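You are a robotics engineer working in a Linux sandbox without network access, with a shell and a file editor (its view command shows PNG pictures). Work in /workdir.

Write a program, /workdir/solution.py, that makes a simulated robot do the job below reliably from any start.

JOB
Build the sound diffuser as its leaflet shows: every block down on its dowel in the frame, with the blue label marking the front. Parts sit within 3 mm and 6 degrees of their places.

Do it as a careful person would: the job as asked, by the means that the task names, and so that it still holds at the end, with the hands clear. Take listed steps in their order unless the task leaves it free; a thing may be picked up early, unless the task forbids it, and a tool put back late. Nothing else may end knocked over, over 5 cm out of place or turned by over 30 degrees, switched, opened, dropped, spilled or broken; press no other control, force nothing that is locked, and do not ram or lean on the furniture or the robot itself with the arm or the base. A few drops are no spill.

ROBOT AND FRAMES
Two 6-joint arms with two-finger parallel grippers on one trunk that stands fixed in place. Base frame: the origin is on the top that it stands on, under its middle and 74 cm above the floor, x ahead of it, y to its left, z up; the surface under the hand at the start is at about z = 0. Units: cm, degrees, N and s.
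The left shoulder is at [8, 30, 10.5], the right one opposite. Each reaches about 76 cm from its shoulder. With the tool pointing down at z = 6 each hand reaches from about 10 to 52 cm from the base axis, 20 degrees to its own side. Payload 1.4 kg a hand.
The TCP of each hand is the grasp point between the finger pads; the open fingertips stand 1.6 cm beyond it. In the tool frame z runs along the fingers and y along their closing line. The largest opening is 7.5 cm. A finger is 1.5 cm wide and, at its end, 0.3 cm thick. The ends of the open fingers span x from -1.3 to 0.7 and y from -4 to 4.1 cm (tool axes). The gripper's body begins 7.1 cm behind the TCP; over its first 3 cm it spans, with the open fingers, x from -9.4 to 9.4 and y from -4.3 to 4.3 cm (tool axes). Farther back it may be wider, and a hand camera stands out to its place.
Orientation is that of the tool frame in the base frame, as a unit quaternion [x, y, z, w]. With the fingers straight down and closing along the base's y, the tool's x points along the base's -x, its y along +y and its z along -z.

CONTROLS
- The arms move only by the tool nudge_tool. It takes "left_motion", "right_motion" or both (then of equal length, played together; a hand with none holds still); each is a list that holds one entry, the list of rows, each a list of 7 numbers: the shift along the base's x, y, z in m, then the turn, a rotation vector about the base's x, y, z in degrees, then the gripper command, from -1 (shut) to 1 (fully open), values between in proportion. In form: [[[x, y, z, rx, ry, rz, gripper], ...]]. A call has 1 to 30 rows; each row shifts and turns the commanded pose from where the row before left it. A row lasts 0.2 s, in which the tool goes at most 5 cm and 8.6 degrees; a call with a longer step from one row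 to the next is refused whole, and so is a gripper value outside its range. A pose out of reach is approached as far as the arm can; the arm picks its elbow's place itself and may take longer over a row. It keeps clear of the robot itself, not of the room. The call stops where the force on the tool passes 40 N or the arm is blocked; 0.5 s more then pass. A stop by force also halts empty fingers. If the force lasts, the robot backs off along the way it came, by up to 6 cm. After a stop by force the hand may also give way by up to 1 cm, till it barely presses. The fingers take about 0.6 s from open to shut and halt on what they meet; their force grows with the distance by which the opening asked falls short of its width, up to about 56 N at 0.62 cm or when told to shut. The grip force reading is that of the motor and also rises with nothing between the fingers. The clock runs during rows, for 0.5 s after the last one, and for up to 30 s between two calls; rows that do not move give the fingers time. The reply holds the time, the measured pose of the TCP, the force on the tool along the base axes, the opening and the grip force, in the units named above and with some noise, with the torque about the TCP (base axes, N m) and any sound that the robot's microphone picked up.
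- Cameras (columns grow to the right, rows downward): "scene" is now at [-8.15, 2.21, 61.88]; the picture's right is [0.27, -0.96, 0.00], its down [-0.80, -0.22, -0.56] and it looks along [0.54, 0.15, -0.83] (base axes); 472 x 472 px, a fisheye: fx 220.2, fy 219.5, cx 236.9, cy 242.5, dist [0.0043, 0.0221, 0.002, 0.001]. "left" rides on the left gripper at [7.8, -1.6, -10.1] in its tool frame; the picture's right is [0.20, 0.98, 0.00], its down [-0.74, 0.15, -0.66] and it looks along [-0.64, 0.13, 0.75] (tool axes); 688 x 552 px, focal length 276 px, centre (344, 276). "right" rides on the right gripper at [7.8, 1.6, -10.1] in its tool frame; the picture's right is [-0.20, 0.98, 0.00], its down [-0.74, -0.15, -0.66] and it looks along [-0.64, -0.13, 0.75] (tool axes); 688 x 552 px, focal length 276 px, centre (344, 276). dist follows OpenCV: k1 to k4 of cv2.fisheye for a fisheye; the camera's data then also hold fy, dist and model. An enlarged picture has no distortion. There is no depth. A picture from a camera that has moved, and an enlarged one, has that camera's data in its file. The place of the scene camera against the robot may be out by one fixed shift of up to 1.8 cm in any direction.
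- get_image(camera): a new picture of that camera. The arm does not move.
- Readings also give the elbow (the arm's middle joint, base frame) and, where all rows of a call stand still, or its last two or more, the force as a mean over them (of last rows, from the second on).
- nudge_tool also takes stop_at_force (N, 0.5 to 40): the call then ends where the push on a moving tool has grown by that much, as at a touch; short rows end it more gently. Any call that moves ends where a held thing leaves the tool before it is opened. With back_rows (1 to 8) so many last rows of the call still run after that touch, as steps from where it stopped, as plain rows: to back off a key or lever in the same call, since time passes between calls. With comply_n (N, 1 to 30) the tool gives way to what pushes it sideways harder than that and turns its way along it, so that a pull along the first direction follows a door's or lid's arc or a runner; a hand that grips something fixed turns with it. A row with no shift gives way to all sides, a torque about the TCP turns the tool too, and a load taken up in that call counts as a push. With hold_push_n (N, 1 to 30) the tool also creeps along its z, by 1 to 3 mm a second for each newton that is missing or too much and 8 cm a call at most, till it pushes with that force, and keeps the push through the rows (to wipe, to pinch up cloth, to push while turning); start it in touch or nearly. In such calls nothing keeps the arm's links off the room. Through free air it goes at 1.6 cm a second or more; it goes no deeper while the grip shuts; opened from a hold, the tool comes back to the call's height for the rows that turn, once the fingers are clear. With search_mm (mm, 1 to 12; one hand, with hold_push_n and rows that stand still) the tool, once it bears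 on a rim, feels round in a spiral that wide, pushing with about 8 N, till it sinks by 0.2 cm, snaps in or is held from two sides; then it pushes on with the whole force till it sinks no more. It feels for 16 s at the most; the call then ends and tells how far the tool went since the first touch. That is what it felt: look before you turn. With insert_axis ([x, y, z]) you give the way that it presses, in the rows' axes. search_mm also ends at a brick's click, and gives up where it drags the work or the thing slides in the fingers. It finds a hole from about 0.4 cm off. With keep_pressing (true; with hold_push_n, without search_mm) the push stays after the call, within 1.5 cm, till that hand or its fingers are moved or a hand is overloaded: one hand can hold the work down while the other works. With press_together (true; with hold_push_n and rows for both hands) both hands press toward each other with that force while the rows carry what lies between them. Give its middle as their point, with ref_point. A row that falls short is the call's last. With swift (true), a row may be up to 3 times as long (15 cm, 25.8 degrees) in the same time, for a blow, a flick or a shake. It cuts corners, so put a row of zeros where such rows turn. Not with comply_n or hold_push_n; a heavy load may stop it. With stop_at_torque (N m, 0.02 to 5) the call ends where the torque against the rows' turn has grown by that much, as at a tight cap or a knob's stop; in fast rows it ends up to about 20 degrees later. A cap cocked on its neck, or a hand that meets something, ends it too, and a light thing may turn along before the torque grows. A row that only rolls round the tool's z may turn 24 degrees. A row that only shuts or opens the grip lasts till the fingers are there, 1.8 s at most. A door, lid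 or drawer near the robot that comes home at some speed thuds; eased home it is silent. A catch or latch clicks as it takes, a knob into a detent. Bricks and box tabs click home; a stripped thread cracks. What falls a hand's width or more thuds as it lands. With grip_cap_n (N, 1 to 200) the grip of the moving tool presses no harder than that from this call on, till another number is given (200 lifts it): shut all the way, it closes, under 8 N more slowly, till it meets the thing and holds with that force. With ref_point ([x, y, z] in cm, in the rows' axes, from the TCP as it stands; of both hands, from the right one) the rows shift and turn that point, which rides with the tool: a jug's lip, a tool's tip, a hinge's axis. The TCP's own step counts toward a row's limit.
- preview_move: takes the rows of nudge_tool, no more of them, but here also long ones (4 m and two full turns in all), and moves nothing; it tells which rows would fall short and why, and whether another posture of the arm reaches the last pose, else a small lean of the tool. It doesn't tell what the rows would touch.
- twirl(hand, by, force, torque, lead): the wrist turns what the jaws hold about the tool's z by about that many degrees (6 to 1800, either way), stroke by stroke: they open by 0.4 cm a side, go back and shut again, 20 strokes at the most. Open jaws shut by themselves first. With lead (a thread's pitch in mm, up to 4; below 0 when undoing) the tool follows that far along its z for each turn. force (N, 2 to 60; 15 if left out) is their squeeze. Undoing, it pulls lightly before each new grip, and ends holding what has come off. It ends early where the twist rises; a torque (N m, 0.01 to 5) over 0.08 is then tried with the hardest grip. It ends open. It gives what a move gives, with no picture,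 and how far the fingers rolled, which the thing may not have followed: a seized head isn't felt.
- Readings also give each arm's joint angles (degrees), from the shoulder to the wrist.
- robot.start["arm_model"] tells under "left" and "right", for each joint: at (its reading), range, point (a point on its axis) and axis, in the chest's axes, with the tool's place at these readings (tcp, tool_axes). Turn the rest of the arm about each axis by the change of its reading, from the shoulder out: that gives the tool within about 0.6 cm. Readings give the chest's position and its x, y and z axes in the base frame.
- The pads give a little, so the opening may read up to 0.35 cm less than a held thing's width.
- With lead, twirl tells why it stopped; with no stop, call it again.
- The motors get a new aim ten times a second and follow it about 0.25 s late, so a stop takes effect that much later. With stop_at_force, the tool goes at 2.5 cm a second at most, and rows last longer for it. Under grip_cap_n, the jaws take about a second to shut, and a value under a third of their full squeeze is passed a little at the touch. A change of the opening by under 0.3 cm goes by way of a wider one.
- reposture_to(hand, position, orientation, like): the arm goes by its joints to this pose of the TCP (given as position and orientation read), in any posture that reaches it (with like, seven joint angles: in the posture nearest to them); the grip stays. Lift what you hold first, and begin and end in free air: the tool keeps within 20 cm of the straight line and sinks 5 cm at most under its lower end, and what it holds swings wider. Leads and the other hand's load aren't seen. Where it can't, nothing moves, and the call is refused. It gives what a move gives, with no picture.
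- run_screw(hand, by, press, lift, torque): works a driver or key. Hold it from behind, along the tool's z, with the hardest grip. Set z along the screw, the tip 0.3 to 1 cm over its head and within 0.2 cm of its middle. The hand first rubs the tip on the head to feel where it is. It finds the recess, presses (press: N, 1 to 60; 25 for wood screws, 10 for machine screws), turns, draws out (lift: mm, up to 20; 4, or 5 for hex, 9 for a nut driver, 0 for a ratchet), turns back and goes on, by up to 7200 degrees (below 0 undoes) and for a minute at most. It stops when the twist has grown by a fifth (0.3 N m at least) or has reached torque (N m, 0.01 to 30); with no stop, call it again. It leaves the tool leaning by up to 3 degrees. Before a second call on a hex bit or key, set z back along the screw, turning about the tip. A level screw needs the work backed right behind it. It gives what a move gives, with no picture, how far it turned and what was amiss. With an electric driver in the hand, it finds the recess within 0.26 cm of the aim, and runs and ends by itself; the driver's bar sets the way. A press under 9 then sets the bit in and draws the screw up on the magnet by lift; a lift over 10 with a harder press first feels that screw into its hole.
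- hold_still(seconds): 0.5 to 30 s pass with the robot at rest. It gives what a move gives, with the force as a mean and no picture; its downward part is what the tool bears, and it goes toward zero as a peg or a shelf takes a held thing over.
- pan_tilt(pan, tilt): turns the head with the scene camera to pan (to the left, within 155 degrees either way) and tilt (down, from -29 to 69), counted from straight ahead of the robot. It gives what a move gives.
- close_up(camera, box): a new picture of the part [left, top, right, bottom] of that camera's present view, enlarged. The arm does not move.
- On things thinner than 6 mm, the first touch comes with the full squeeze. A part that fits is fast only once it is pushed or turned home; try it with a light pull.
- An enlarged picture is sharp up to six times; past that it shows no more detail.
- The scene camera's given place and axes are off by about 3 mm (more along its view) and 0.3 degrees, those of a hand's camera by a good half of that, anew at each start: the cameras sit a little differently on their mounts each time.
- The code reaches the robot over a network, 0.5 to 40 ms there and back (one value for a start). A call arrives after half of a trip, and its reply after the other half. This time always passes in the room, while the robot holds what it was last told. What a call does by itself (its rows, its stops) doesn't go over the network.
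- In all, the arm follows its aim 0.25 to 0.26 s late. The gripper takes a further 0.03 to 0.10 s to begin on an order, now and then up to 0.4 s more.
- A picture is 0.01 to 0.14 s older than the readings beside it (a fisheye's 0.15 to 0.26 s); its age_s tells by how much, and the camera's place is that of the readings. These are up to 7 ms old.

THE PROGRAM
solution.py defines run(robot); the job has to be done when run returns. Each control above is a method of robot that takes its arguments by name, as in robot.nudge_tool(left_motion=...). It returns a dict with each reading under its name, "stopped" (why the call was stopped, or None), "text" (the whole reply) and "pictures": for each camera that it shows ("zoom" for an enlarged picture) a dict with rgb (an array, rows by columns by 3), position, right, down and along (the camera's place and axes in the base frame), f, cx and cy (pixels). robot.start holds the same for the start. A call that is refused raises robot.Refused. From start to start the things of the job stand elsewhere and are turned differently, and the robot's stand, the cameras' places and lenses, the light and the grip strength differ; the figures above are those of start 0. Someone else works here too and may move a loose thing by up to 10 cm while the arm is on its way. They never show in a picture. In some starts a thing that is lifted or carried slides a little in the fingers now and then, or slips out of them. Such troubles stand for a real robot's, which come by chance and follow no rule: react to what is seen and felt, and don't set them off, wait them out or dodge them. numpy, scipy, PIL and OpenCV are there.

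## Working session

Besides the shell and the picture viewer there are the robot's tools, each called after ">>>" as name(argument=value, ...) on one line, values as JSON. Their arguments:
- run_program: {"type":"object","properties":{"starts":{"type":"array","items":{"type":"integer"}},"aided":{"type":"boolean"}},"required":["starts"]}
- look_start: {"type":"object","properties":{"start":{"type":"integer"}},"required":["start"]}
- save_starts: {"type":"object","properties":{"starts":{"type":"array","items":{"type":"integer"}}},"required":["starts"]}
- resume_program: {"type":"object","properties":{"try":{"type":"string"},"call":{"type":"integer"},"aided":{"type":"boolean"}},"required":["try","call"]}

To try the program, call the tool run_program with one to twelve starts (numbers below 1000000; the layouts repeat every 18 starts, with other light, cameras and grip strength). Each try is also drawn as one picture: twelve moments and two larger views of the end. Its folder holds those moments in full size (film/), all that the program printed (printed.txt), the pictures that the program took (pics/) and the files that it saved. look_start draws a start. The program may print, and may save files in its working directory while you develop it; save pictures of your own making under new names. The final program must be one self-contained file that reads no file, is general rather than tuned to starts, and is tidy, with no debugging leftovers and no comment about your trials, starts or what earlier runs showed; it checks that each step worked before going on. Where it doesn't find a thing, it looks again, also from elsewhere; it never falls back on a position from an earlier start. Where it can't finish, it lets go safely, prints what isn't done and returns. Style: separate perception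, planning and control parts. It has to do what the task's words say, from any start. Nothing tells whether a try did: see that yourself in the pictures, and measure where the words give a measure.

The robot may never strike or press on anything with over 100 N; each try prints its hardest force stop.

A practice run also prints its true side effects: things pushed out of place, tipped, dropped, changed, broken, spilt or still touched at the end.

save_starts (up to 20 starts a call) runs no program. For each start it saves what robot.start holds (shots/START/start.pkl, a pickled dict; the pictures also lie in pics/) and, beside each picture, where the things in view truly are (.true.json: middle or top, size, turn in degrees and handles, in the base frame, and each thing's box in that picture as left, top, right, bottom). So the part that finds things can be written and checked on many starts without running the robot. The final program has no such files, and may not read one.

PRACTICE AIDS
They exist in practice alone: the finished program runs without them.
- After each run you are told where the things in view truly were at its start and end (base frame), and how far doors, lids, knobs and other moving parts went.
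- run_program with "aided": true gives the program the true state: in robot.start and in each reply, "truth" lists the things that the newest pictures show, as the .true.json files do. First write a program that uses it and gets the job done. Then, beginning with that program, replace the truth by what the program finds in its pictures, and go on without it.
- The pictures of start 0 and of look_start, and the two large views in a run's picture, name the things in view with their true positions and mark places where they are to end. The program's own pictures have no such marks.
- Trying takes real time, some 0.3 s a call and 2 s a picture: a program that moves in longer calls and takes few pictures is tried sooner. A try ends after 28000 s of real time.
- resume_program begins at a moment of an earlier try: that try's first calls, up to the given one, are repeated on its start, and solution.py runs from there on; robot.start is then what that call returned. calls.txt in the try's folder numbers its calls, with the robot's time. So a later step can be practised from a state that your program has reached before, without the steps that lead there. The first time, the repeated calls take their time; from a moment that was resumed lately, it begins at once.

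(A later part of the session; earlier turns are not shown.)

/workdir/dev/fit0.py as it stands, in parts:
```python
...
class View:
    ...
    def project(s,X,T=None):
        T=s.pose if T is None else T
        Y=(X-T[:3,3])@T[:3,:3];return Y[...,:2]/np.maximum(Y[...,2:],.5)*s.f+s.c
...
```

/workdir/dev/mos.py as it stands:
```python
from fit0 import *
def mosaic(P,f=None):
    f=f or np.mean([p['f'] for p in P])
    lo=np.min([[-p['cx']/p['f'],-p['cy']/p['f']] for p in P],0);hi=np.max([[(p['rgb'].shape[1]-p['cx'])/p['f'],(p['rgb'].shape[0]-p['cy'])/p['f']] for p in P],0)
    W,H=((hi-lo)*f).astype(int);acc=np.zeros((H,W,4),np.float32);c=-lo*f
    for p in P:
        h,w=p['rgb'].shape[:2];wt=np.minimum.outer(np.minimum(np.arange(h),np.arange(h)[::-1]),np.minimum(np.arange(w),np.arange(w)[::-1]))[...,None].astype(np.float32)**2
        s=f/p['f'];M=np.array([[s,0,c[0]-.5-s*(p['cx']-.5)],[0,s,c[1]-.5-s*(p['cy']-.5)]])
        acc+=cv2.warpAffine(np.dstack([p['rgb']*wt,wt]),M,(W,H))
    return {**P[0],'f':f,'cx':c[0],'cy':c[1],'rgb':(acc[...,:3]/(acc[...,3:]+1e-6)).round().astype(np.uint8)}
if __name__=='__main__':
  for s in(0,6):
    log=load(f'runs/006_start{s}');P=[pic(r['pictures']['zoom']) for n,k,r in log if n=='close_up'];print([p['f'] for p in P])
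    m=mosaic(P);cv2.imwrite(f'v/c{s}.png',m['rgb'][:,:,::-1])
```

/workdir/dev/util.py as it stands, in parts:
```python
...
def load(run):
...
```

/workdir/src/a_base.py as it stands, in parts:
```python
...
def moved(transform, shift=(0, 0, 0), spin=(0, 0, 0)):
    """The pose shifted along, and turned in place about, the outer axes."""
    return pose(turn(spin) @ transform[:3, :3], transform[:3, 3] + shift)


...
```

>>> run_program(starts=[19,21,22,23,24,25,26,28,29,30,33,35], aided=true)

```text
start 19: the program crashed; ended at 0 s after 1 calls; force stops 0; side effects: none; picture: runs/007_start19/film.png
truly, at the start (base frame, cm): diffuser frame middle [33.4, 10.8, 1.3], turned -94.0 degrees; diffuser block middle [42.9, 27.5, 3.4], turned -87.0 degrees; diffuser block middle [18.6, 34.9, 1.4], turned -69.0 degrees; diffuser block middle [34.2, -5.7, 4.4], turned -76.0 degrees; diffuser block middle [41.2, -7.1, 2.4], turned -56.0 degrees; diffuser block middle [9.7, -7.0, 4.4], turned -93.0 degrees; diffuser block middle [40.6, -13.7, 2.4], turned -85.0 degrees; diffuser block middle [16.9, -9.9, 4.4], turned -92.0 degrees; diffuser block middle [34.3, -11.7, 1.4], turned -94.0 degrees; diffuser block middle [26.8, 27.8, 3.4], turned -91.0 degrees; diffuser block middle [39.3, 37.8, 1.4], turned -66.0 degrees; diffuser block middle [18.3, 27.3, 4.4], turned -83.0 degrees; diffuser block middle [50.7, 34.8, 2.4], turned -93.0 degrees; diffuser block middle [26.6, 41.9, 3.4], turned -110.0 degrees; diffuser block middle [15.8, -21.8, 1.4], turned -93.0 degrees; diffuser block middle [29.0, 34.1, 3.4], turned -90.0 degrees
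truly, at the end (base frame, cm): diffuser frame middle [33.4, 10.8, 1.3], turned -94.0 degrees; diffuser block middle [42.9, 27.5, 3.4], turned -87.0 degrees; diffuser block middle [18.6, 34.9, 1.4], turned -69.0 degrees; diffuser block middle [34.2, -5.7, 4.4], turned -76.0 degrees; diffuser block middle [41.2, -7.1, 2.4], turned -56.0 degrees; diffuser block middle [9.7, -7.0, 4.4], turned -93.0 degrees; diffuser block middle [40.6, -13.7, 2.4], turned -85.0 degrees; diffuser block middle [16.9, -9.9, 4.4], turned -92.0 degrees; diffuser block middle [34.3, -11.7, 1.4], turned -94.0 degrees; diffuser block middle [26.8, 27.8, 3.4], turned -91.0 degrees; diffuser block middle [39.3, 37.8, 1.4], turned -66.0 degrees; diffuser block middle [18.3, 27.3, 4.4], turned -83.0 degrees; diffuser block middle [50.7, 34.8, 2.4], turned -93.0 degrees; diffuser block middle [26.6, 41.9, 3.4], turned -110.0 degrees; diffuser block middle [15.8, -21.8, 1.4], turned -93.0 degrees; diffuser block middle [29.0, 34.1, 3.4], turned -90.0 degrees
Traceback (most recent call last):
  File "solution.py", line 218, in run
    r=robot.nudge_tool(**rows)
  File "solution.py", line 203, in f
    r=getattr(s.r,n)(**k); s.log.append((n,k,s.strip(r))); return r
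Refused: row 9 steps farther than a row can; nothing moved

start 21: the program crashed; ended at 0 s after 1 calls; force stops 0; side effects: none; picture: runs/007_start21/film.png
truly, at the start (base frame, cm): diffuser frame middle [40.1, 9.9, 1.3], turned 166.0 degrees; diffuser block middle [48.4, 25.5, 3.4], turned -174.0 degrees; diffuser block middle [39.0, -7.8, 4.4], turned -90.0 degrees; diffuser block middle [48.9, -6.9, 2.4], turned 150.0 degrees; diffuser block middle [24.3, -16.2, 4.4], turned -72.0 degrees; diffuser block middle [39.4, -17.9, 2.4], turned -62.0 degrees; diffuser block middle [24.6, -9.5, 4.4], turned -96.0 degrees; diffuser block middle [30.9, -15.7, 1.4], turned -108.0 degrees; diffuser block middle [32.5, 27.5, 3.4], turned -71.0 degrees; diffuser block middle [35.9, 34.2, 1.4], turned 154.0 degrees; diffuser block middle [16.2, 17.2, 4.4], turned 76.0 degrees; diffuser block middle [53.2, 32.3, 2.4], turned -57.0 degrees; diffuser block middle [21.0, 32.6, 3.4], turned -85.0 degrees; diffuser block middle [15.7, -18.9, 1.4], turned -99.0 degrees; diffuser block middle [26.9, 34.4, 3.4], turned -77.0 degrees; diffuser block middle [25.5, -25.0, 1.4], turned -97.0 degrees
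truly, at the end (base frame, cm): diffuser frame middle [40.1, 9.9, 1.3], turned 166.0 degrees; diffuser block middle [48.4, 25.5, 3.4], turned -174.0 degrees; diffuser block middle [39.0, -7.8, 4.4], turned -90.0 degrees; diffuser block middle [48.9, -6.9, 2.4], turned 150.0 degrees; diffuser block middle [24.3, -16.2, 4.4], turned -72.0 degrees; diffuser block middle [39.4, -17.9, 2.4], turned -62.0 degrees; diffuser block middle [24.6, -9.5, 4.4], turned -96.0 degrees; diffuser block middle [30.9, -15.7, 1.4], turned -108.0 degrees; diffuser block middle [32.5, 27.5, 3.4], turned -71.0 degrees; diffuser block middle [35.9, 34.2, 1.4], turned 154.0 degrees; diffuser block middle [16.2, 17.2, 4.4], turned 76.0 degrees; diffuser block middle [53.2, 32.3, 2.4], turned -57.0 degrees; diffuser block middle [21.0, 32.6, 3.4], turned -85.0 degrees; diffuser block middle [15.7, -18.9, 1.4], turned -99.0 degrees; diffuser block middle [26.9, 34.4, 3.4], turned -77.0 degrees; diffuser block middle [25.5, -25.0, 1.4], turned -97.0 degrees
Traceback (most recent call last):
  File "solution.py", line 218, in run
    r=robot.nudge_tool(**rows)
  File "solution.py", line 203, in f
    r=getattr(s.r,n)(**k); s.log.append((n,k,s.strip(r))); return r
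Refused: row 9 steps farther than a row can; nothing moved

start 22: the program crashed; ended at 0 s after 1 calls; force stops 0; side effects: none; picture: runs/007_start22/film.png
truly, at the start (base frame, cm): diffuser frame middle [35.7, 8.6, 1.3], turned -83.0 degrees; diffuser block middle [47.1, 26.4, 3.4], turned -97.0 degrees; diffuser block middle [34.0, 35.7, 1.4], turned -88.0 degrees; diffuser block middle [38.5, -7.5, 4.4], turned -78.0 degrees; diffuser block middle [53.2, -7.7, 2.4], turned -86.0 degrees; diffuser block middle [18.9, -5.0, 4.4], turned -102.0 degrees; diffuser block middle [46.9, -17.4, 2.4], turned -116.0 degrees; diffuser block middle [18.6, 2.0, 4.4], turned -64.0 degrees; diffuser block middle [40.0, -19.4, 1.4], turned -116.0 degrees; diffuser block middle [31.5, 24.4, 3.4], turned -91.0 degrees; diffuser block middle [40.0, 34.7, 1.4], turned -95.0 degrees; diffuser block middle [22.7, 25.2, 4.4], turned -64.0 degrees; diffuser block middle [47.3, 36.1, 2.4], turned -94.0 degrees; diffuser block middle [16.0, 22.9, 3.4], turned 33.0 degrees; diffuser block middle [18.7, -23.8, 1.4], turned -49.0 degrees; diffuser block middle [25.7, 32.3, 3.4], turned 142.0 degrees
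truly, at the end (base frame, cm): diffuser frame middle [35.7, 8.6, 1.3], turned -83.0 degrees; diffuser block middle [47.1, 26.4, 3.4], turned -97.0 degrees; diffuser block middle [34.0, 35.7, 1.4], turned -88.0 degrees; diffuser block middle [38.5, -7.5, 4.4], turned -78.0 degrees; diffuser block middle [53.2, -7.7, 2.4], turned -86.0 degrees; diffuser block middle [18.9, -5.0, 4.4], turned -102.0 degrees; diffuser block middle [46.9, -17.4, 2.4], turned -116.0 degrees; diffuser block middle [18.6, 2.0, 4.4], turned -64.0 degrees; diffuser block middle [40.0, -19.4, 1.4], turned -116.0 degrees; diffuser block middle [31.5, 24.4, 3.4], turned -91.0 degrees; diffuser block middle [40.0, 34.7, 1.4], turned -95.0 degrees; diffuser block middle [22.7, 25.2, 4.4], turned -64.0 degrees; diffuser block middle [47.3, 36.1, 2.4], turned -94.0 degrees; diffuser block middle [16.0, 22.9, 3.4], turned 33.0 degrees; diffuser block middle [18.7, -23.8, 1.4], turned -49.0 degrees; diffuser block middle [25.7, 32.3, 3.4], turned 142.0 degrees
Traceback (most recent call last):
  File "solution.py", line 218, in run
    r=robot.nudge_tool(**rows)
  File "solution.py", line 203, in f
    r=getattr(s.r,n)(**k); s.log.append((n,k,s.strip(r))); return r
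Refused: row 9 steps farther than a row can; nothing moved

start 23: the program crashed; ended at 0 s after 1 calls; force stops 0; side effects: none; picture: runs/007_start23/film.png
truly, at the start (base frame, cm): diffuser frame middle [42.4, 8.8, 1.3], turned -96.0 degrees; diffuser block middle [46.7, 26.0, 3.4], turned -5.0 degrees; diffuser block middle [31.1, 45.1, 1.4], turned -124.0 degrees; diffuser block middle [40.4, -7.8, 4.4], turned -82.0 degrees; diffuser block middle [50.0, -7.2, 2.4], turned -102.0 degrees; diffuser block middle [15.2, -2.9, 4.4], turned -71.0 degrees; diffuser block middle [45.7, -15.8, 2.4], turned -86.0 degrees; diffuser block middle [27.1, -1.2, 4.4], turned -84.0 degrees; diffuser block middle [22.5, -10.2, 1.4], turned -143.0 degrees; diffuser block middle [31.2, 26.7, 3.4], turned -69.0 degrees; diffuser block middle [38.1, 28.8, 1.4], turned -94.0 degrees; diffuser block middle [13.0, 16.0, 4.4], turned -88.0 degrees; diffuser block middle [46.9, 37.5, 2.4], turned -135.0 degrees; diffuser block middle [19.4, 24.8, 3.4], turned -105.0 degrees; diffuser block middle [13.3, -16.3, 1.4], turned -71.0 degrees; diffuser block middle [25.2, 32.3, 3.4], turned -91.0 degrees
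truly, at the end (base frame, cm): diffuser frame middle [42.4, 8.8, 1.3], turned -96.0 degrees; diffuser block middle [46.7, 26.0, 3.4], turned -5.0 degrees; diffuser block middle [31.1, 45.1, 1.4], turned -124.0 degrees; diffuser block middle [40.4, -7.8, 4.4], turned -82.0 degrees; diffuser block middle [50.0, -7.2, 2.4], turned -102.0 degrees; diffuser block middle [15.2, -2.9, 4.4], turned -71.0 degrees; diffuser block middle [45.7, -15.8, 2.4], turned -86.0 degrees; diffuser block middle [27.1, -1.2, 4.4], turned -84.0 degrees; diffuser block middle [22.5, -10.2, 1.4], turned -143.0 degrees; diffuser block middle [31.2, 26.7, 3.4], turned -69.0 degrees; diffuser block middle [38.1, 28.8, 1.4], turned -94.0 degrees; diffuser block middle [13.0, 16.0, 4.4], turned -88.0 degrees; diffuser block middle [46.9, 37.5, 2.4], turned -135.0 degrees; diffuser block middle [19.4, 24.8, 3.4], turned -105.0 degrees; diffuser block middle [13.3, -16.3, 1.4], turned -71.0 degrees; diffuser block middle [25.2, 32.3, 3.4], turned -91.0 degrees
Traceback (most recent call last):
  File "solution.py", line 218, in run
    r=robot.nudge_tool(**rows)
  File "solution.py", line 203, in f
    r=getattr(s.r,n)(**k); s.log.append((n,k,s.strip(r))); return r
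Refused: row 9 steps farther than a row can; nothing moved

start 24: the program crashed; ended at 0 s after 1 calls; force stops 0; side effects: none; picture: runs/007_start24/film.png
truly, at the start (base frame, cm): diffuser frame middle [38.9, 38.3, 1.3], turned -82.0 degrees; diffuser block middle [50.2, 55.2, 3.4], turned -103.0 degrees; diffuser block middle [13.3, 59.2, 1.4], turned -63.0 degrees; diffuser block middle [39.7, 21.8, 4.4], turned -80.0 degrees; diffuser block middle [49.8, 22.1, 2.4], turned -65.0 degrees; diffuser block middle [21.2, 14.1, 4.4], turned -71.0 degrees; diffuser block middle [39.8, 11.8, 2.4], turned -93.0 degrees; diffuser block middle [29.6, 17.1, 1.4], turned -106.0 degrees; diffuser block middle [21.3, 53.1, 3.4], turned -91.0 degrees; diffuser block middle [31.9, 61.6, 1.4], turned -34.0 degrees; diffuser block middle [13.6, 47.8, 4.4], turned -32.0 degrees; diffuser block middle [47.6, 62.6, 2.4], turned -91.0 degrees; diffuser block middle [24.3, 59.2, 3.4], turned -63.0 degrees; diffuser block middle [24.9, 3.4, 1.4], turned -104.0 degrees; diffuser block middle [30.9, 68.3, 3.4], turned 118.0 degrees; diffuser block middle [34.7, 4.0, 1.4], turned -109.0 degrees
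truly, at the end (base frame, cm): diffuser frame middle [38.9, 38.3, 1.3], turned -82.0 degrees; diffuser block middle [50.2, 55.2, 3.4], turned -103.0 degrees; diffuser block middle [13.3, 59.2, 1.4], turned -63.0 degrees; diffuser block middle [39.7, 21.8, 4.4], turned -80.0 degrees; diffuser block middle [49.8, 22.1, 2.4], turned -65.0 degrees; diffuser block middle [21.2, 14.1, 4.4], turned -71.0 degrees; diffuser block middle [39.8, 11.8, 2.4], turned -93.0 degrees; diffuser block middle [29.6, 17.1, 1.4], turned -106.0 degrees; diffuser block middle [21.3, 53.1, 3.4], turned -91.0 degrees; diffuser block middle [31.9, 61.6, 1.4], turned -34.0 degrees; diffuser block middle [13.6, 47.8, 4.4], turned -32.0 degrees; diffuser block middle [47.6, 62.6, 2.4], turned -91.0 degrees; diffuser block middle [24.3, 59.2, 3.4], turned -63.0 degrees; diffuser block middle [24.9, 3.4, 1.4], turned -104.0 degrees; diffuser block middle [30.9, 68.3, 3.4], turned 118.0 degrees; diffuser block middle [34.7, 4.0, 1.4], turned -109.0 degrees
Traceback (most recent call last):
  File "solution.py", line 218, in run
    r=robot.nudge_tool(**rows)
  File "solution.py", line 203, in f
    r=getattr(s.r,n)(**k); s.log.append((n,k,s.strip(r))); return r
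Refused: row 9 steps farther than a row can; nothing moved

start 25: the program crashed; ended at 0 s after 1 calls; force stops 0; side effects: none; picture: runs/007_start25/film.png
truly, at the start (base frame, cm): diffuser frame middle [38.1, 3.9, 1.3], turned -89.0 degrees; diffuser block middle [47.8, 19.2, 3.4], turned -57.0 degrees; diffuser block middle [38.4, -12.7, 4.4], turned -97.0 degrees; diffuser block middle [46.3, -17.1, 2.4], turned -87.0 degrees; diffuser block middle [20.2, -18.8, 4.4], turned -77.0 degrees; diffuser block middle [40.7, -24.4, 2.4], turned -83.0 degrees; diffuser block middle [17.3, -1.0, 4.4], turned -109.0 degrees; diffuser block middle [30.6, -19.1, 1.4], turned -94.0 degrees; diffuser block middle [20.8, 8.6, 3.4], turned 44.0 degrees; diffuser block middle [36.7, 33.3, 1.4], turned -96.0 degrees; diffuser block middle [22.1, 19.2, 4.4], turned 98.0 degrees; diffuser block middle [47.1, 34.0, 2.4], turned -65.0 degrees; diffuser block middle [22.5, 27.7, 3.4], turned -101.0 degrees; diffuser block middle [21.5, -25.4, 1.4], turned -52.0 degrees; diffuser block middle [29.3, 21.5, 3.4], turned -87.0 degrees; diffuser block middle [31.0, -30.1, 1.4], turned -117.0 degrees
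truly, at the end (base frame, cm): diffuser frame middle [38.1, 3.9, 1.3], turned -89.0 degrees; diffuser block middle [47.8, 19.2, 3.4], turned -57.0 degrees; diffuser block middle [38.4, -12.7, 4.4], turned -97.0 degrees; diffuser block middle [46.3, -17.1, 2.4], turned -87.0 degrees; diffuser block middle [20.2, -18.8, 4.4], turned -77.0 degrees; diffuser block middle [40.7, -24.4, 2.4], turned -83.0 degrees; diffuser block middle [17.3, -1.0, 4.4], turned -109.0 degrees; diffuser block middle [30.6, -19.1, 1.4], turned -94.0 degrees; diffuser block middle [20.8, 8.6, 3.4], turned 44.0 degrees; diffuser block middle [36.7, 33.3, 1.4], turned -96.0 degrees; diffuser block middle [22.1, 19.2, 4.4], turned 98.0 degrees; diffuser block middle [47.1, 34.0, 2.4], turned -65.0 degrees; diffuser block middle [22.5, 27.7, 3.4], turned -101.0 degrees; diffuser block middle [21.5, -25.4, 1.4], turned -52.0 degrees; diffuser block middle [29.3, 21.5, 3.4], turned -87.0 degrees; diffuser block middle [31.0, -30.1, 1.4], turned -117.0 degrees
Traceback (most recent call last):
  File "solution.py", line 218, in run
    r=robot.nudge_tool(**rows)
  File "solution.py", line 203, in f
    r=getattr(s.r,n)(**k); s.log.append((n,k,s.strip(r))); return r
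Refused: row 9 steps farther than a row can; nothing moved

start 26: the program crashed; ended at 0 s after 1 calls; force stops 0; side effects: none; picture: runs/007_start26/film.png
truly, at the start (base frame, cm): diffuser frame middle [37.4, 18.9, 1.3], turned -103.0 degrees; diffuser block middle [48.3, 36.8, 3.4], turned -88.0 degrees; diffuser block middle [23.1, 51.1, 1.4], turned -94.0 degrees; diffuser block middle [40.6, 1.8, 4.4], turned -176.0 degrees; diffuser block middle [53.1, 5.4, 2.4], turned -104.0 degrees; diffuser block middle [18.6, 5.8, 4.4], turned 6.0 degrees; diffuser block middle [44.1, -9.0, 2.4], turned -98.0 degrees; diffuser block middle [20.5, 13.1, 4.4], turned -80.0 degrees; diffuser block middle [32.3, -5.5, 1.4], turned -88.0 degrees; diffuser block middle [24.3, 37.3, 3.4], turned -103.0 degrees; diffuser block middle [39.8, 47.7, 1.4], turned -94.0 degrees; diffuser block middle [17.9, 33.0, 4.4], turned -77.0 degrees; diffuser block middle [46.2, 46.4, 2.4], turned 131.0 degrees; diffuser block middle [13.1, 40.0, 3.4], turned -60.0 degrees; diffuser block middle [16.4, -10.7, 1.4], turned -161.0 degrees; diffuser block middle [32.6, 44.8, 3.4], turned -60.0 degrees
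truly, at the end (base frame, cm): diffuser frame middle [37.4, 18.9, 1.3], turned -103.0 degrees; diffuser block middle [48.3, 36.8, 3.4], turned -88.0 degrees; diffuser block middle [23.1, 51.1, 1.4], turned -94.0 degrees; diffuser block middle [40.6, 1.8, 4.4], turned -176.0 degrees; diffuser block middle [53.1, 5.4, 2.4], turned -104.0 degrees; diffuser block middle [18.6, 5.8, 4.4], turned 6.0 degrees; diffuser block middle [44.1, -9.0, 2.4], turned -98.0 degrees; diffuser block middle [20.5, 13.1, 4.4], turned -80.0 degrees; diffuser block middle [32.3, -5.5, 1.4], turned -88.0 degrees; diffuser block middle [24.3, 37.3, 3.4], turned -103.0 degrees; diffuser block middle [39.8, 47.7, 1.4], turned -94.0 degrees; diffuser block middle [17.9, 33.0, 4.4], turned -77.0 degrees; diffuser block middle [46.2, 46.4, 2.4], turned 131.0 degrees; diffuser block middle [13.1, 40.0, 3.4], turned -60.0 degrees; diffuser block middle [16.4, -10.7, 1.4], turned -161.0 degrees; diffuser block middle [32.6, 44.8, 3.4], turned -60.0 degrees
Traceback (most recent call last):
  File "solution.py", line 218, in run
    r=robot.nudge_tool(**rows)
  File "solution.py", line 203, in f
    r=getattr(s.r,n)(**k); s.log.append((n,k,s.strip(r))); return r
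Refused: row 9 steps farther than a row can; nothing moved

start 28: the program crashed; ended at 0 s after 1 calls; force stops 0; side effects: none; picture: runs/007_start28/film.png
truly, at the start (base frame, cm): diffuser frame middle [36.2, 10.3, 1.3], turned 106.0 degrees; diffuser block middle [46.2, 27.5, 3.4], turned 174.0 degrees; diffuser block middle [39.1, -7.7, 4.4], turned -86.0 degrees; diffuser block middle [47.2, -8.0, 2.4], turned -82.0 degrees; diffuser block middle [12.8, -3.1, 4.4], turned -72.0 degrees; diffuser block middle [40.6, -17.9, 2.4], turned -61.0 degrees; diffuser block middle [23.5, -9.5, 4.4], turned -76.0 degrees; diffuser block middle [34.4, -16.0, 1.4], turned -97.0 degrees; diffuser block middle [33.1, 29.1, 3.4], turned -93.0 degrees; diffuser block middle [39.1, 37.5, 1.4], turned -98.0 degrees; diffuser block middle [25.2, 27.6, 4.4], turned -88.0 degrees; diffuser block middle [46.5, 36.6, 2.4], turned -79.0 degrees; diffuser block middle [12.6, 21.6, 3.4], turned -81.0 degrees; diffuser block middle [11.4, -10.0, 1.4], turned 75.0 degrees; diffuser block middle [28.9, 36.0, 3.4], turned -76.0 degrees; diffuser block middle [44.1, -26.5, 1.4], turned -71.0 degrees
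truly, at the end (base frame, cm): diffuser frame middle [36.2, 10.3, 1.3], turned 106.0 degrees; diffuser block middle [46.2, 27.5, 3.4], turned 174.0 degrees; diffuser block middle [39.1, -7.7, 4.4], turned -86.0 degrees; diffuser block middle [47.2, -8.0, 2.4], turned -82.0 degrees; diffuser block middle [12.8, -3.1, 4.4], turned -72.0 degrees; diffuser block middle [40.6, -17.9, 2.4], turned -61.0 degrees; diffuser block middle [23.5, -9.5, 4.4], turned -76.0 degrees; diffuser block middle [34.4, -16.0, 1.4], turned -97.0 degrees; diffuser block middle [33.1, 29.1, 3.4], turned -93.0 degrees; diffuser block middle [39.1, 37.5, 1.4], turned -98.0 degrees; diffuser block middle [25.2, 27.6, 4.4], turned -88.0 degrees; diffuser block middle [46.5, 36.6, 2.4], turned -79.0 degrees; diffuser block middle [12.6, 21.6, 3.4], turned -81.0 degrees; diffuser block middle [11.4, -10.0, 1.4], turned 75.0 degrees; diffuser block middle [28.9, 36.0, 3.4], turned -76.0 degrees; diffuser block middle [44.1, -26.5, 1.4], turned -71.0 degrees
Traceback (most recent call last):
  File "solution.py", line 218, in run
    r=robot.nudge_tool(**rows)
  File "solution.py", line 203, in f
    r=getattr(s.r,n)(**k); s.log.append((n,k,s.strip(r))); return r
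Refused: row 9 steps farther than a row can; nothing moved

start 29: the program crashed; ended at 0 s after 1 calls; force stops 0; side effects: none; picture: runs/007_start29/film.png
truly, at the start (base frame, cm): diffuser frame middle [33.8, 8.3, 1.3], turned -9.0 degrees; diffuser block middle [50.6, 22.2, 3.4], turned -98.0 degrees; diffuser block middle [33.1, 38.3, 1.4], turned 113.0 degrees; diffuser block middle [41.7, -8.7, 4.4], turned -107.0 degrees; diffuser block middle [49.1, -10.3, 2.4], turned -100.0 degrees; diffuser block middle [16.5, -10.1, 4.4], turned -51.0 degrees; diffuser block middle [40.8, -21.0, 2.4], turned 24.0 degrees; diffuser block middle [17.3, 1.4, 4.4], turned -91.0 degrees; diffuser block middle [32.4, -16.1, 1.4], turned -120.0 degrees; diffuser block middle [28.9, 28.1, 3.4], turned -92.0 degrees; diffuser block middle [42.9, 32.5, 1.4], turned -83.0 degrees; diffuser block middle [17.3, 25.3, 4.4], turned -83.0 degrees; diffuser block middle [50.5, 29.6, 2.4], turned -121.0 degrees; diffuser block middle [21.9, -16.9, 1.4], turned -137.0 degrees; diffuser block middle [26.5, 34.5, 3.4], turned -89.0 degrees; diffuser block middle [39.3, -27.8, 1.4], turned -173.0 degrees
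truly, at the end (base frame, cm): diffuser frame middle [33.8, 8.3, 1.3], turned -9.0 degrees; diffuser block middle [50.6, 22.2, 3.4], turned -98.0 degrees; diffuser block middle [33.1, 38.3, 1.4], turned 113.0 degrees; diffuser block middle [41.7, -8.7, 4.4], turned -107.0 degrees; diffuser block middle [49.1, -10.3, 2.4], turned -100.0 degrees; diffuser block middle [16.5, -10.1, 4.4], turned -51.0 degrees; diffuser block middle [40.8, -21.0, 2.4], turned 24.0 degrees; diffuser block middle [17.3, 1.4, 4.4], turned -91.0 degrees; diffuser block middle [32.4, -16.1, 1.4], turned -120.0 degrees; diffuser block middle [28.9, 28.1, 3.4], turned -92.0 degrees; diffuser block middle [42.9, 32.5, 1.4], turned -83.0 degrees; diffuser block middle [17.3, 25.3, 4.4], turned -83.0 degrees; diffuser block middle [50.5, 29.6, 2.4], turned -121.0 degrees; diffuser block middle [21.9, -16.9, 1.4], turned -137.0 degrees; diffuser block middle [26.5, 34.5, 3.4], turned -89.0 degrees; diffuser block middle [39.3, -27.8, 1.4], turned -173.0 degrees
Traceback (most recent call last):
  File "solution.py", line 218, in run
    r=robot.nudge_tool(**rows)
  File "solution.py", line 203, in f
    r=getattr(s.r,n)(**k); s.log.append((n,k,s.strip(r))); return r
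Refused: row 9 steps farther than a row can; nothing moved

start 30: the program crashed; ended at 0 s after 1 calls; force stops 0; side effects: none; picture: runs/007_start30/film.png
truly, at the start (base frame, cm): diffuser frame middle [42.9, 8.6, 1.3], turned -89.0 degrees; diffuser block middle [52.3, 28.5, 3.4], turned -93.0 degrees; diffuser block middle [39.9, -6.9, 4.4], turned -95.0 degrees; diffuser block middle [49.6, -6.6, 2.4], turned -78.0 degrees; diffuser block middle [14.1, -4.2, 4.4], turned -68.0 degrees; diffuser block middle [41.0, -13.4, 2.4], turned -72.0 degrees; diffuser block middle [22.5, 0.1, 4.4], turned -57.0 degrees; diffuser block middle [40.8, -19.6, 1.4], turned -97.0 degrees; diffuser block middle [45.8, 26.3, 3.4], turned -95.0 degrees; diffuser block middle [35.0, 37.6, 1.4], turned -73.0 degrees; diffuser block middle [17.0, 26.0, 4.4], turned -134.0 degrees; diffuser block middle [50.9, 38.4, 2.4], turned -113.0 degrees; diffuser block middle [26.4, 28.5, 3.4], turned -99.0 degrees; diffuser block middle [18.7, -18.0, 1.4], turned -178.0 degrees; diffuser block middle [34.0, 30.5, 3.4], turned -107.0 degrees; diffuser block middle [32.9, -26.4, 1.4], turned -76.0 degrees
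truly, at the end (base frame, cm): diffuser frame middle [42.9, 8.6, 1.3], turned -89.0 degrees; diffuser block middle [52.3, 28.5, 3.4], turned -93.0 degrees; diffuser block middle [39.9, -6.9, 4.4], turned -95.0 degrees; diffuser block middle [49.6, -6.6, 2.4], turned -78.0 degrees; diffuser block middle [14.1, -4.2, 4.4], turned -68.0 degrees; diffuser block middle [41.0, -13.4, 2.4], turned -72.0 degrees; diffuser block middle [22.5, 0.1, 4.4], turned -57.0 degrees; diffuser block middle [40.8, -19.6, 1.4], turned -97.0 degrees; diffuser block middle [45.8, 26.3, 3.4], turned -95.0 degrees; diffuser block middle [35.0, 37.6, 1.4], turned -73.0 degrees; diffuser block middle [17.0, 26.0, 4.4], turned -134.0 degrees; diffuser block middle [50.9, 38.4, 2.4], turned -113.0 degrees; diffuser block middle [26.4, 28.5, 3.4], turned -99.0 degrees; diffuser block middle [18.7, -18.0, 1.4], turned -178.0 degrees; diffuser block middle [34.0, 30.5, 3.4], turned -107.0 degrees; diffuser block middle [32.9, -26.4, 1.4], turned -76.0 degrees
Traceback (most recent call last):
  File "solution.py", line 218, in run
    r=robot.nudge_tool(**rows)
  File "solution.py", line 203, in f
    r=getattr(s.r,n)(**k); s.log.append((n,k,s.strip(r))); return r
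Refused: row 9 steps farther than a row can; nothing moved

start 33: the program crashed; ended at 0 s after 1 calls; force stops 0; side effects: none; picture: runs/007_start33/film.png
truly, at the start (base frame, cm): diffuser frame middle [37.9, 0.9, 1.3], turned -92.0 degrees; diffuser block middle [47.2, 18.9, 3.4], turned -86.0 degrees; diffuser block middle [28.3, 38.0, 1.4], turned -61.0 degrees; diffuser block middle [39.6, -15.9, 4.4], turned -71.0 degrees; diffuser block middle [47.4, -23.0, 2.4], turned -89.0 degrees; diffuser block middle [13.6, -14.5, 4.4], turned 52.0 degrees; diffuser block middle [40.0, -25.4, 2.4], turned -55.0 degrees; diffuser block middle [22.8, -10.5, 4.4], turned -107.0 degrees; diffuser block middle [23.0, -24.1, 1.4], turned 125.0 degrees; diffuser block middle [24.7, 16.0, 3.4], turned -84.0 degrees; diffuser block middle [37.5, 27.2, 1.4], turned -128.0 degrees; diffuser block middle [16.0, 11.0, 4.4], turned -61.0 degrees; diffuser block middle [48.5, 29.5, 2.4], turned -84.0 degrees; diffuser block middle [13.1, 19.1, 3.4], turned 158.0 degrees; diffuser block middle [16.0, -21.4, 1.4], turned -94.0 degrees; diffuser block middle [26.8, 22.6, 3.4], turned -82.0 degrees
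truly, at the end (base frame, cm): diffuser frame middle [37.9, 0.9, 1.3], turned -92.0 degrees; diffuser block middle [47.2, 18.9, 3.4], turned -86.0 degrees; diffuser block middle [28.3, 38.0, 1.4], turned -61.0 degrees; diffuser block middle [39.6, -15.9, 4.4], turned -71.0 degrees; diffuser block middle [47.4, -23.0, 2.4], turned -89.0 degrees; diffuser block middle [13.6, -14.5, 4.4], turned 52.0 degrees; diffuser block middle [40.0, -25.4, 2.4], turned -55.0 degrees; diffuser block middle [22.8, -10.5, 4.4], turned -107.0 degrees; diffuser block middle [23.0, -24.1, 1.4], turned 125.0 degrees; diffuser block middle [24.7, 16.0, 3.4], turned -84.0 degrees; diffuser block middle [37.5, 27.2, 1.4], turned -128.0 degrees; diffuser block middle [16.0, 11.0, 4.4], turned -61.0 degrees; diffuser block middle [48.5, 29.5, 2.4], turned -84.0 degrees; diffuser block middle [13.1, 19.1, 3.4], turned 158.0 degrees; diffuser block middle [16.0, -21.4, 1.4], turned -94.0 degrees; diffuser block middle [26.8, 22.6, 3.4], turned -82.0 degrees
Traceback (most recent call last):
  File "solution.py", line 218, in run
    r=robot.nudge_tool(**rows)
  File "solution.py", line 203, in f
    r=getattr(s.r,n)(**k); s.log.append((n,k,s.strip(r))); return r
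Refused: row 9 steps farther than a row can; nothing moved

start 35: the program crashed; ended at 0 s after 1 calls; force stops 0; side effects: none; picture: runs/007_start35/film.png
truly, at the start (base frame, cm): diffuser frame middle [32.9, 1.5, 1.3], turned -170.0 degrees; diffuser block middle [47.0, 19.1, 3.4], turned -134.0 degrees; diffuser block middle [38.1, 33.4, 1.4], turned -143.0 degrees; diffuser block middle [38.2, -13.3, 4.4], turned -92.0 degrees; diffuser block middle [48.0, -14.5, 2.4], turned -81.0 degrees; diffuser block middle [21.0, -25.3, 4.4], turned -106.0 degrees; diffuser block middle [43.2, -25.6, 2.4], turned 151.0 degrees; diffuser block middle [15.0, -11.0, 4.4], turned -99.0 degrees; diffuser block middle [32.1, -20.4, 1.4], turned -119.0 degrees; diffuser block middle [30.6, 16.9, 3.4], turned -102.0 degrees; diffuser block middle [40.7, 25.8, 1.4], turned 154.0 degrees; diffuser block middle [24.8, 19.3, 4.4], turned -89.0 degrees; diffuser block middle [50.2, 27.7, 2.4], turned 63.0 degrees; diffuser block middle [15.2, 11.8, 3.4], turned -66.0 degrees; diffuser block middle [13.8, -27.3, 1.4], turned -91.0 degrees; diffuser block middle [31.8, 23.5, 3.4], turned -98.0 degrees
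truly, at the end (base frame, cm): diffuser frame middle [32.9, 1.5, 1.3], turned -170.0 degrees; diffuser block middle [47.0, 19.1, 3.4], turned -134.0 degrees; diffuser block middle [38.1, 33.4, 1.4], turned -143.0 degrees; diffuser block middle [38.2, -13.3, 4.4], turned -92.0 degrees; diffuser block middle [48.0, -14.5, 2.4], turned -81.0 degrees; diffuser block middle [21.0, -25.3, 4.4], turned -106.0 degrees; diffuser block middle [43.2, -25.6, 2.4], turned 151.0 degrees; diffuser block middle [15.0, -11.0, 4.4], turned -99.0 degrees; diffuser block middle [32.1, -20.4, 1.4], turned -119.0 degrees; diffuser block middle [30.6, 16.9, 3.4], turned -102.0 degrees; diffuser block middle [40.7, 25.8, 1.4], turned 154.0 degrees; diffuser block middle [24.8, 19.3, 4.4], turned -89.0 degrees; diffuser block middle [50.2, 27.7, 2.4], turned 63.0 degrees; diffuser block middle [15.2, 11.8, 3.4], turned -66.0 degrees; diffuser block middle [13.8, -27.3, 1.4], turned -91.0 degrees; diffuser block middle [31.8, 23.5, 3.4], turned -98.0 degrees
Traceback (most recent call last):
  File "solution.py", line 218, in run
    r=robot.nudge_tool(**rows)
  File "solution.py", line 203, in f
    r=getattr(s.r,n)(**k); s.log.append((n,k,s.strip(r))); return r
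Refused: row 9 steps farther than a row can; nothing moved
```

```bash
cd /workdir; cat > dev/lens.py <<'E'
from mos import *
log=load('runs/004_start2');P=[pic(list(r['pictures'].values())[0]) for n,k,r in log[-3:]]
for p in P:print(p['f'],p['cx'],p['cy'],p['rgb'].shape)
a=P[0]
for b in P[1:]:
    s=a['f']/b['f'];M=np.array([[s,0,a['cx']-.5-s*(b['cx']-.5)],[0,s,a['cy']-.5-s*(b['cy']-.5)]])
    w=cv2.warpAffine(b['rgb'],M,(688,552));g0,g1=[cv2.cvtColor(x,cv2.COLOR_RGB2GRAY) for x in(a['rgb'],w)]
    m=cv2.erode(cv2.warpAffine(np.ones((552,688),np.uint8),M,(688,552)),np.ones((31,31)))
    p0=cv2.goodFeaturesToTrack(g0,14,.02,60,mask=m);p1,st,_=cv2.calcOpticalFlowPyrLK(g0,g1,p0,None,maxLevel=0)
    print([(*u.astype(int).tolist(),*d.astype(float).round(1).tolist()) for u,d in zip(p0[:,0],(p1-p0)[:,0])])
# colours
for s in (0,6,13):
    log=load(f'runs/006_start{s}');v=View(mosaic([pic(r['pictures']['zoom']) for n,k,r in log if n=='close_up']));v.pose=moved(v.pose,[.2,1,-.3])
    im=v.rgb.astype(float);g=(im[...,1]>1.08*im[...,0])&(im[...,1]>40);tb=np.median(im[g],0);print('table',tb)
    for h in(2.8,4.8,6.8,8.8):
        o=[]
        for t in log[0][2]['truth']:
            if t['size'][2]==h:
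                u=v.project(np.array([*t['centre'][:2],h])).astype(int);o.append(np.median(im[u[1]-3:u[1]+4,u[0]-3:u[0]+4].reshape(-1,3),0).astype(int).tolist())
        print(h,o)
E
python3 dev/lens.py; python3 -c "
import cv2,numpy as np
for s in range(18):
  o=[]
  for c in ('scene','left','right'):
    im=cv2.imread(f'shots/{s}/pics/000_{c}.png')[:,:,::-1].astype(float);g=(im[...,1]>1.04*im[...,0])&(im[...,1]>1.04*im[...,2])&(im[...,1]>40);o.append(np.median(im[g],0).astype(int).tolist())
  print(s,*o)
"
```

```text
275.8 344.0 276.0 (552, 688, 3)
275.8 344.0 276.0 (552, 688, 3)
474.4 333.7 474.7 (552, 688, 3)
[(199, 536, -0.2, -0.3), (110, 501, -0.3, -0.1), (105, 383, -0.3, -0.3), (398, 389, 0.0, 0.0), (231, 410, -0.1, 0.1), (210, 269, 0.5, -0.2), (50, 500, -0.4, -0.3), (302, 395, -0.2, -0.3), (410, 528, -0.1, 0.1), (127, 266, -0.4, -0.4), (403, 298, 0.1, -0.2), (337, 316, -0.2, -0.2), (61, 426, -0.5, -0.1), (251, 337, -0.2, -0.2)]
[(210, 269, 0.2, -0.4), (403, 298, -0.3, -0.3), (267, 222, 0.0, -0.4), (200, 202, -0.5, -0.8), (223, 69, -0.5, -1.2), (228, 140, -0.2, -0.8), (428, 235, -0.1, -0.7), (272, 301, -0.5, -0.6), (469, 285, -0.8, -0.4), (336, 213, -0.3, -0.9), (288, 81, -0.4, -1.2), (480, 41, 1.3, -0.9), (496, 150, -0.2, -0.5), (385, 18, -0.2, -0.4)]
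table [66. 77. 67.]
2.8 [[132, 111, 78], [175, 157, 119], [126, 105, 73], [178, 157, 118], [171, 148, 104]]
4.8 [[133, 78, 38], [144, 85, 41], [123, 72, 34]]
6.8 [[88, 39, 31], [90, 43, 37], [85, 39, 33]]
8.8 [[48, 43, 39], [60, 56, 52], [52, 49, 46], [39, 37, 34]]
table [84. 92. 73.]
2.8 [[186, 154, 103], [184, 150, 97], [181, 147, 97], [209, 173, 119], [190, 151, 96]]
4.8 [[178, 96, 36], [193, 110, 43], [162, 87, 32]]
6.8 [[111, 41, 27], [120, 49, 36], [119, 48, 33], [109, 42, 30]]
8.8 [[65, 55, 46], [66, 57, 49], [64, 54, 46]]
table [75. 84. 72.]
2.8 [[149, 122, 87], [195, 162, 117], [123, 99, 69], [205, 175, 138]]
4.8 [[161, 89, 45], [190, 112, 52], [160, 91, 38]]
6.8 [[92, 40, 33], [91, 45, 39], [88, 44, 38], [80, 36, 30]]
8.8 [[64, 56, 52], [80, 71, 67], [76, 69, 66], [56, 52, 49]]
0 [82, 96, 84] [57, 66, 55] [76, 86, 73]
1 [107, 118, 100] [72, 80, 67] [88, 96, 81]
2 [103, 110, 91] [74, 83, 70] [84, 94, 78]
3 [105, 116, 104] [63, 71, 66] [80, 95, 87]
4 [83, 90, 73] [69, 76, 61] [75, 81, 66]
5 [93, 102, 83] [74, 80, 67] [92, 101, 83]
6 [111, 120, 96] [67, 78, 63] [83, 89, 69]
7 [94, 101, 83] [95, 103, 82] [86, 93, 78]
8 [95, 109, 95] [59, 68, 58] [84, 90, 74]
9 [94, 104, 84] [69, 76, 61] [66, 81, 71]
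10 [96, 111, 95] [68, 79, 69] [80, 95, 82]
11 [96, 106, 89] [74, 82, 69] [92, 100, 85]
12 [84, 96, 86] [67, 79, 71] [82, 95, 84]
13 [96, 107, 93] [76, 83, 70] [84, 92, 78]
14 [82, 93, 80] [84, 92, 75] [77, 84, 69]
15 [87, 96, 80] [63, 68, 55] [84, 93, 80]
16 [91, 103, 87] [76, 86, 73] [89, 100, 83]
17 [122, 129, 104] [89, 97, 78] [101, 108, 86]
```

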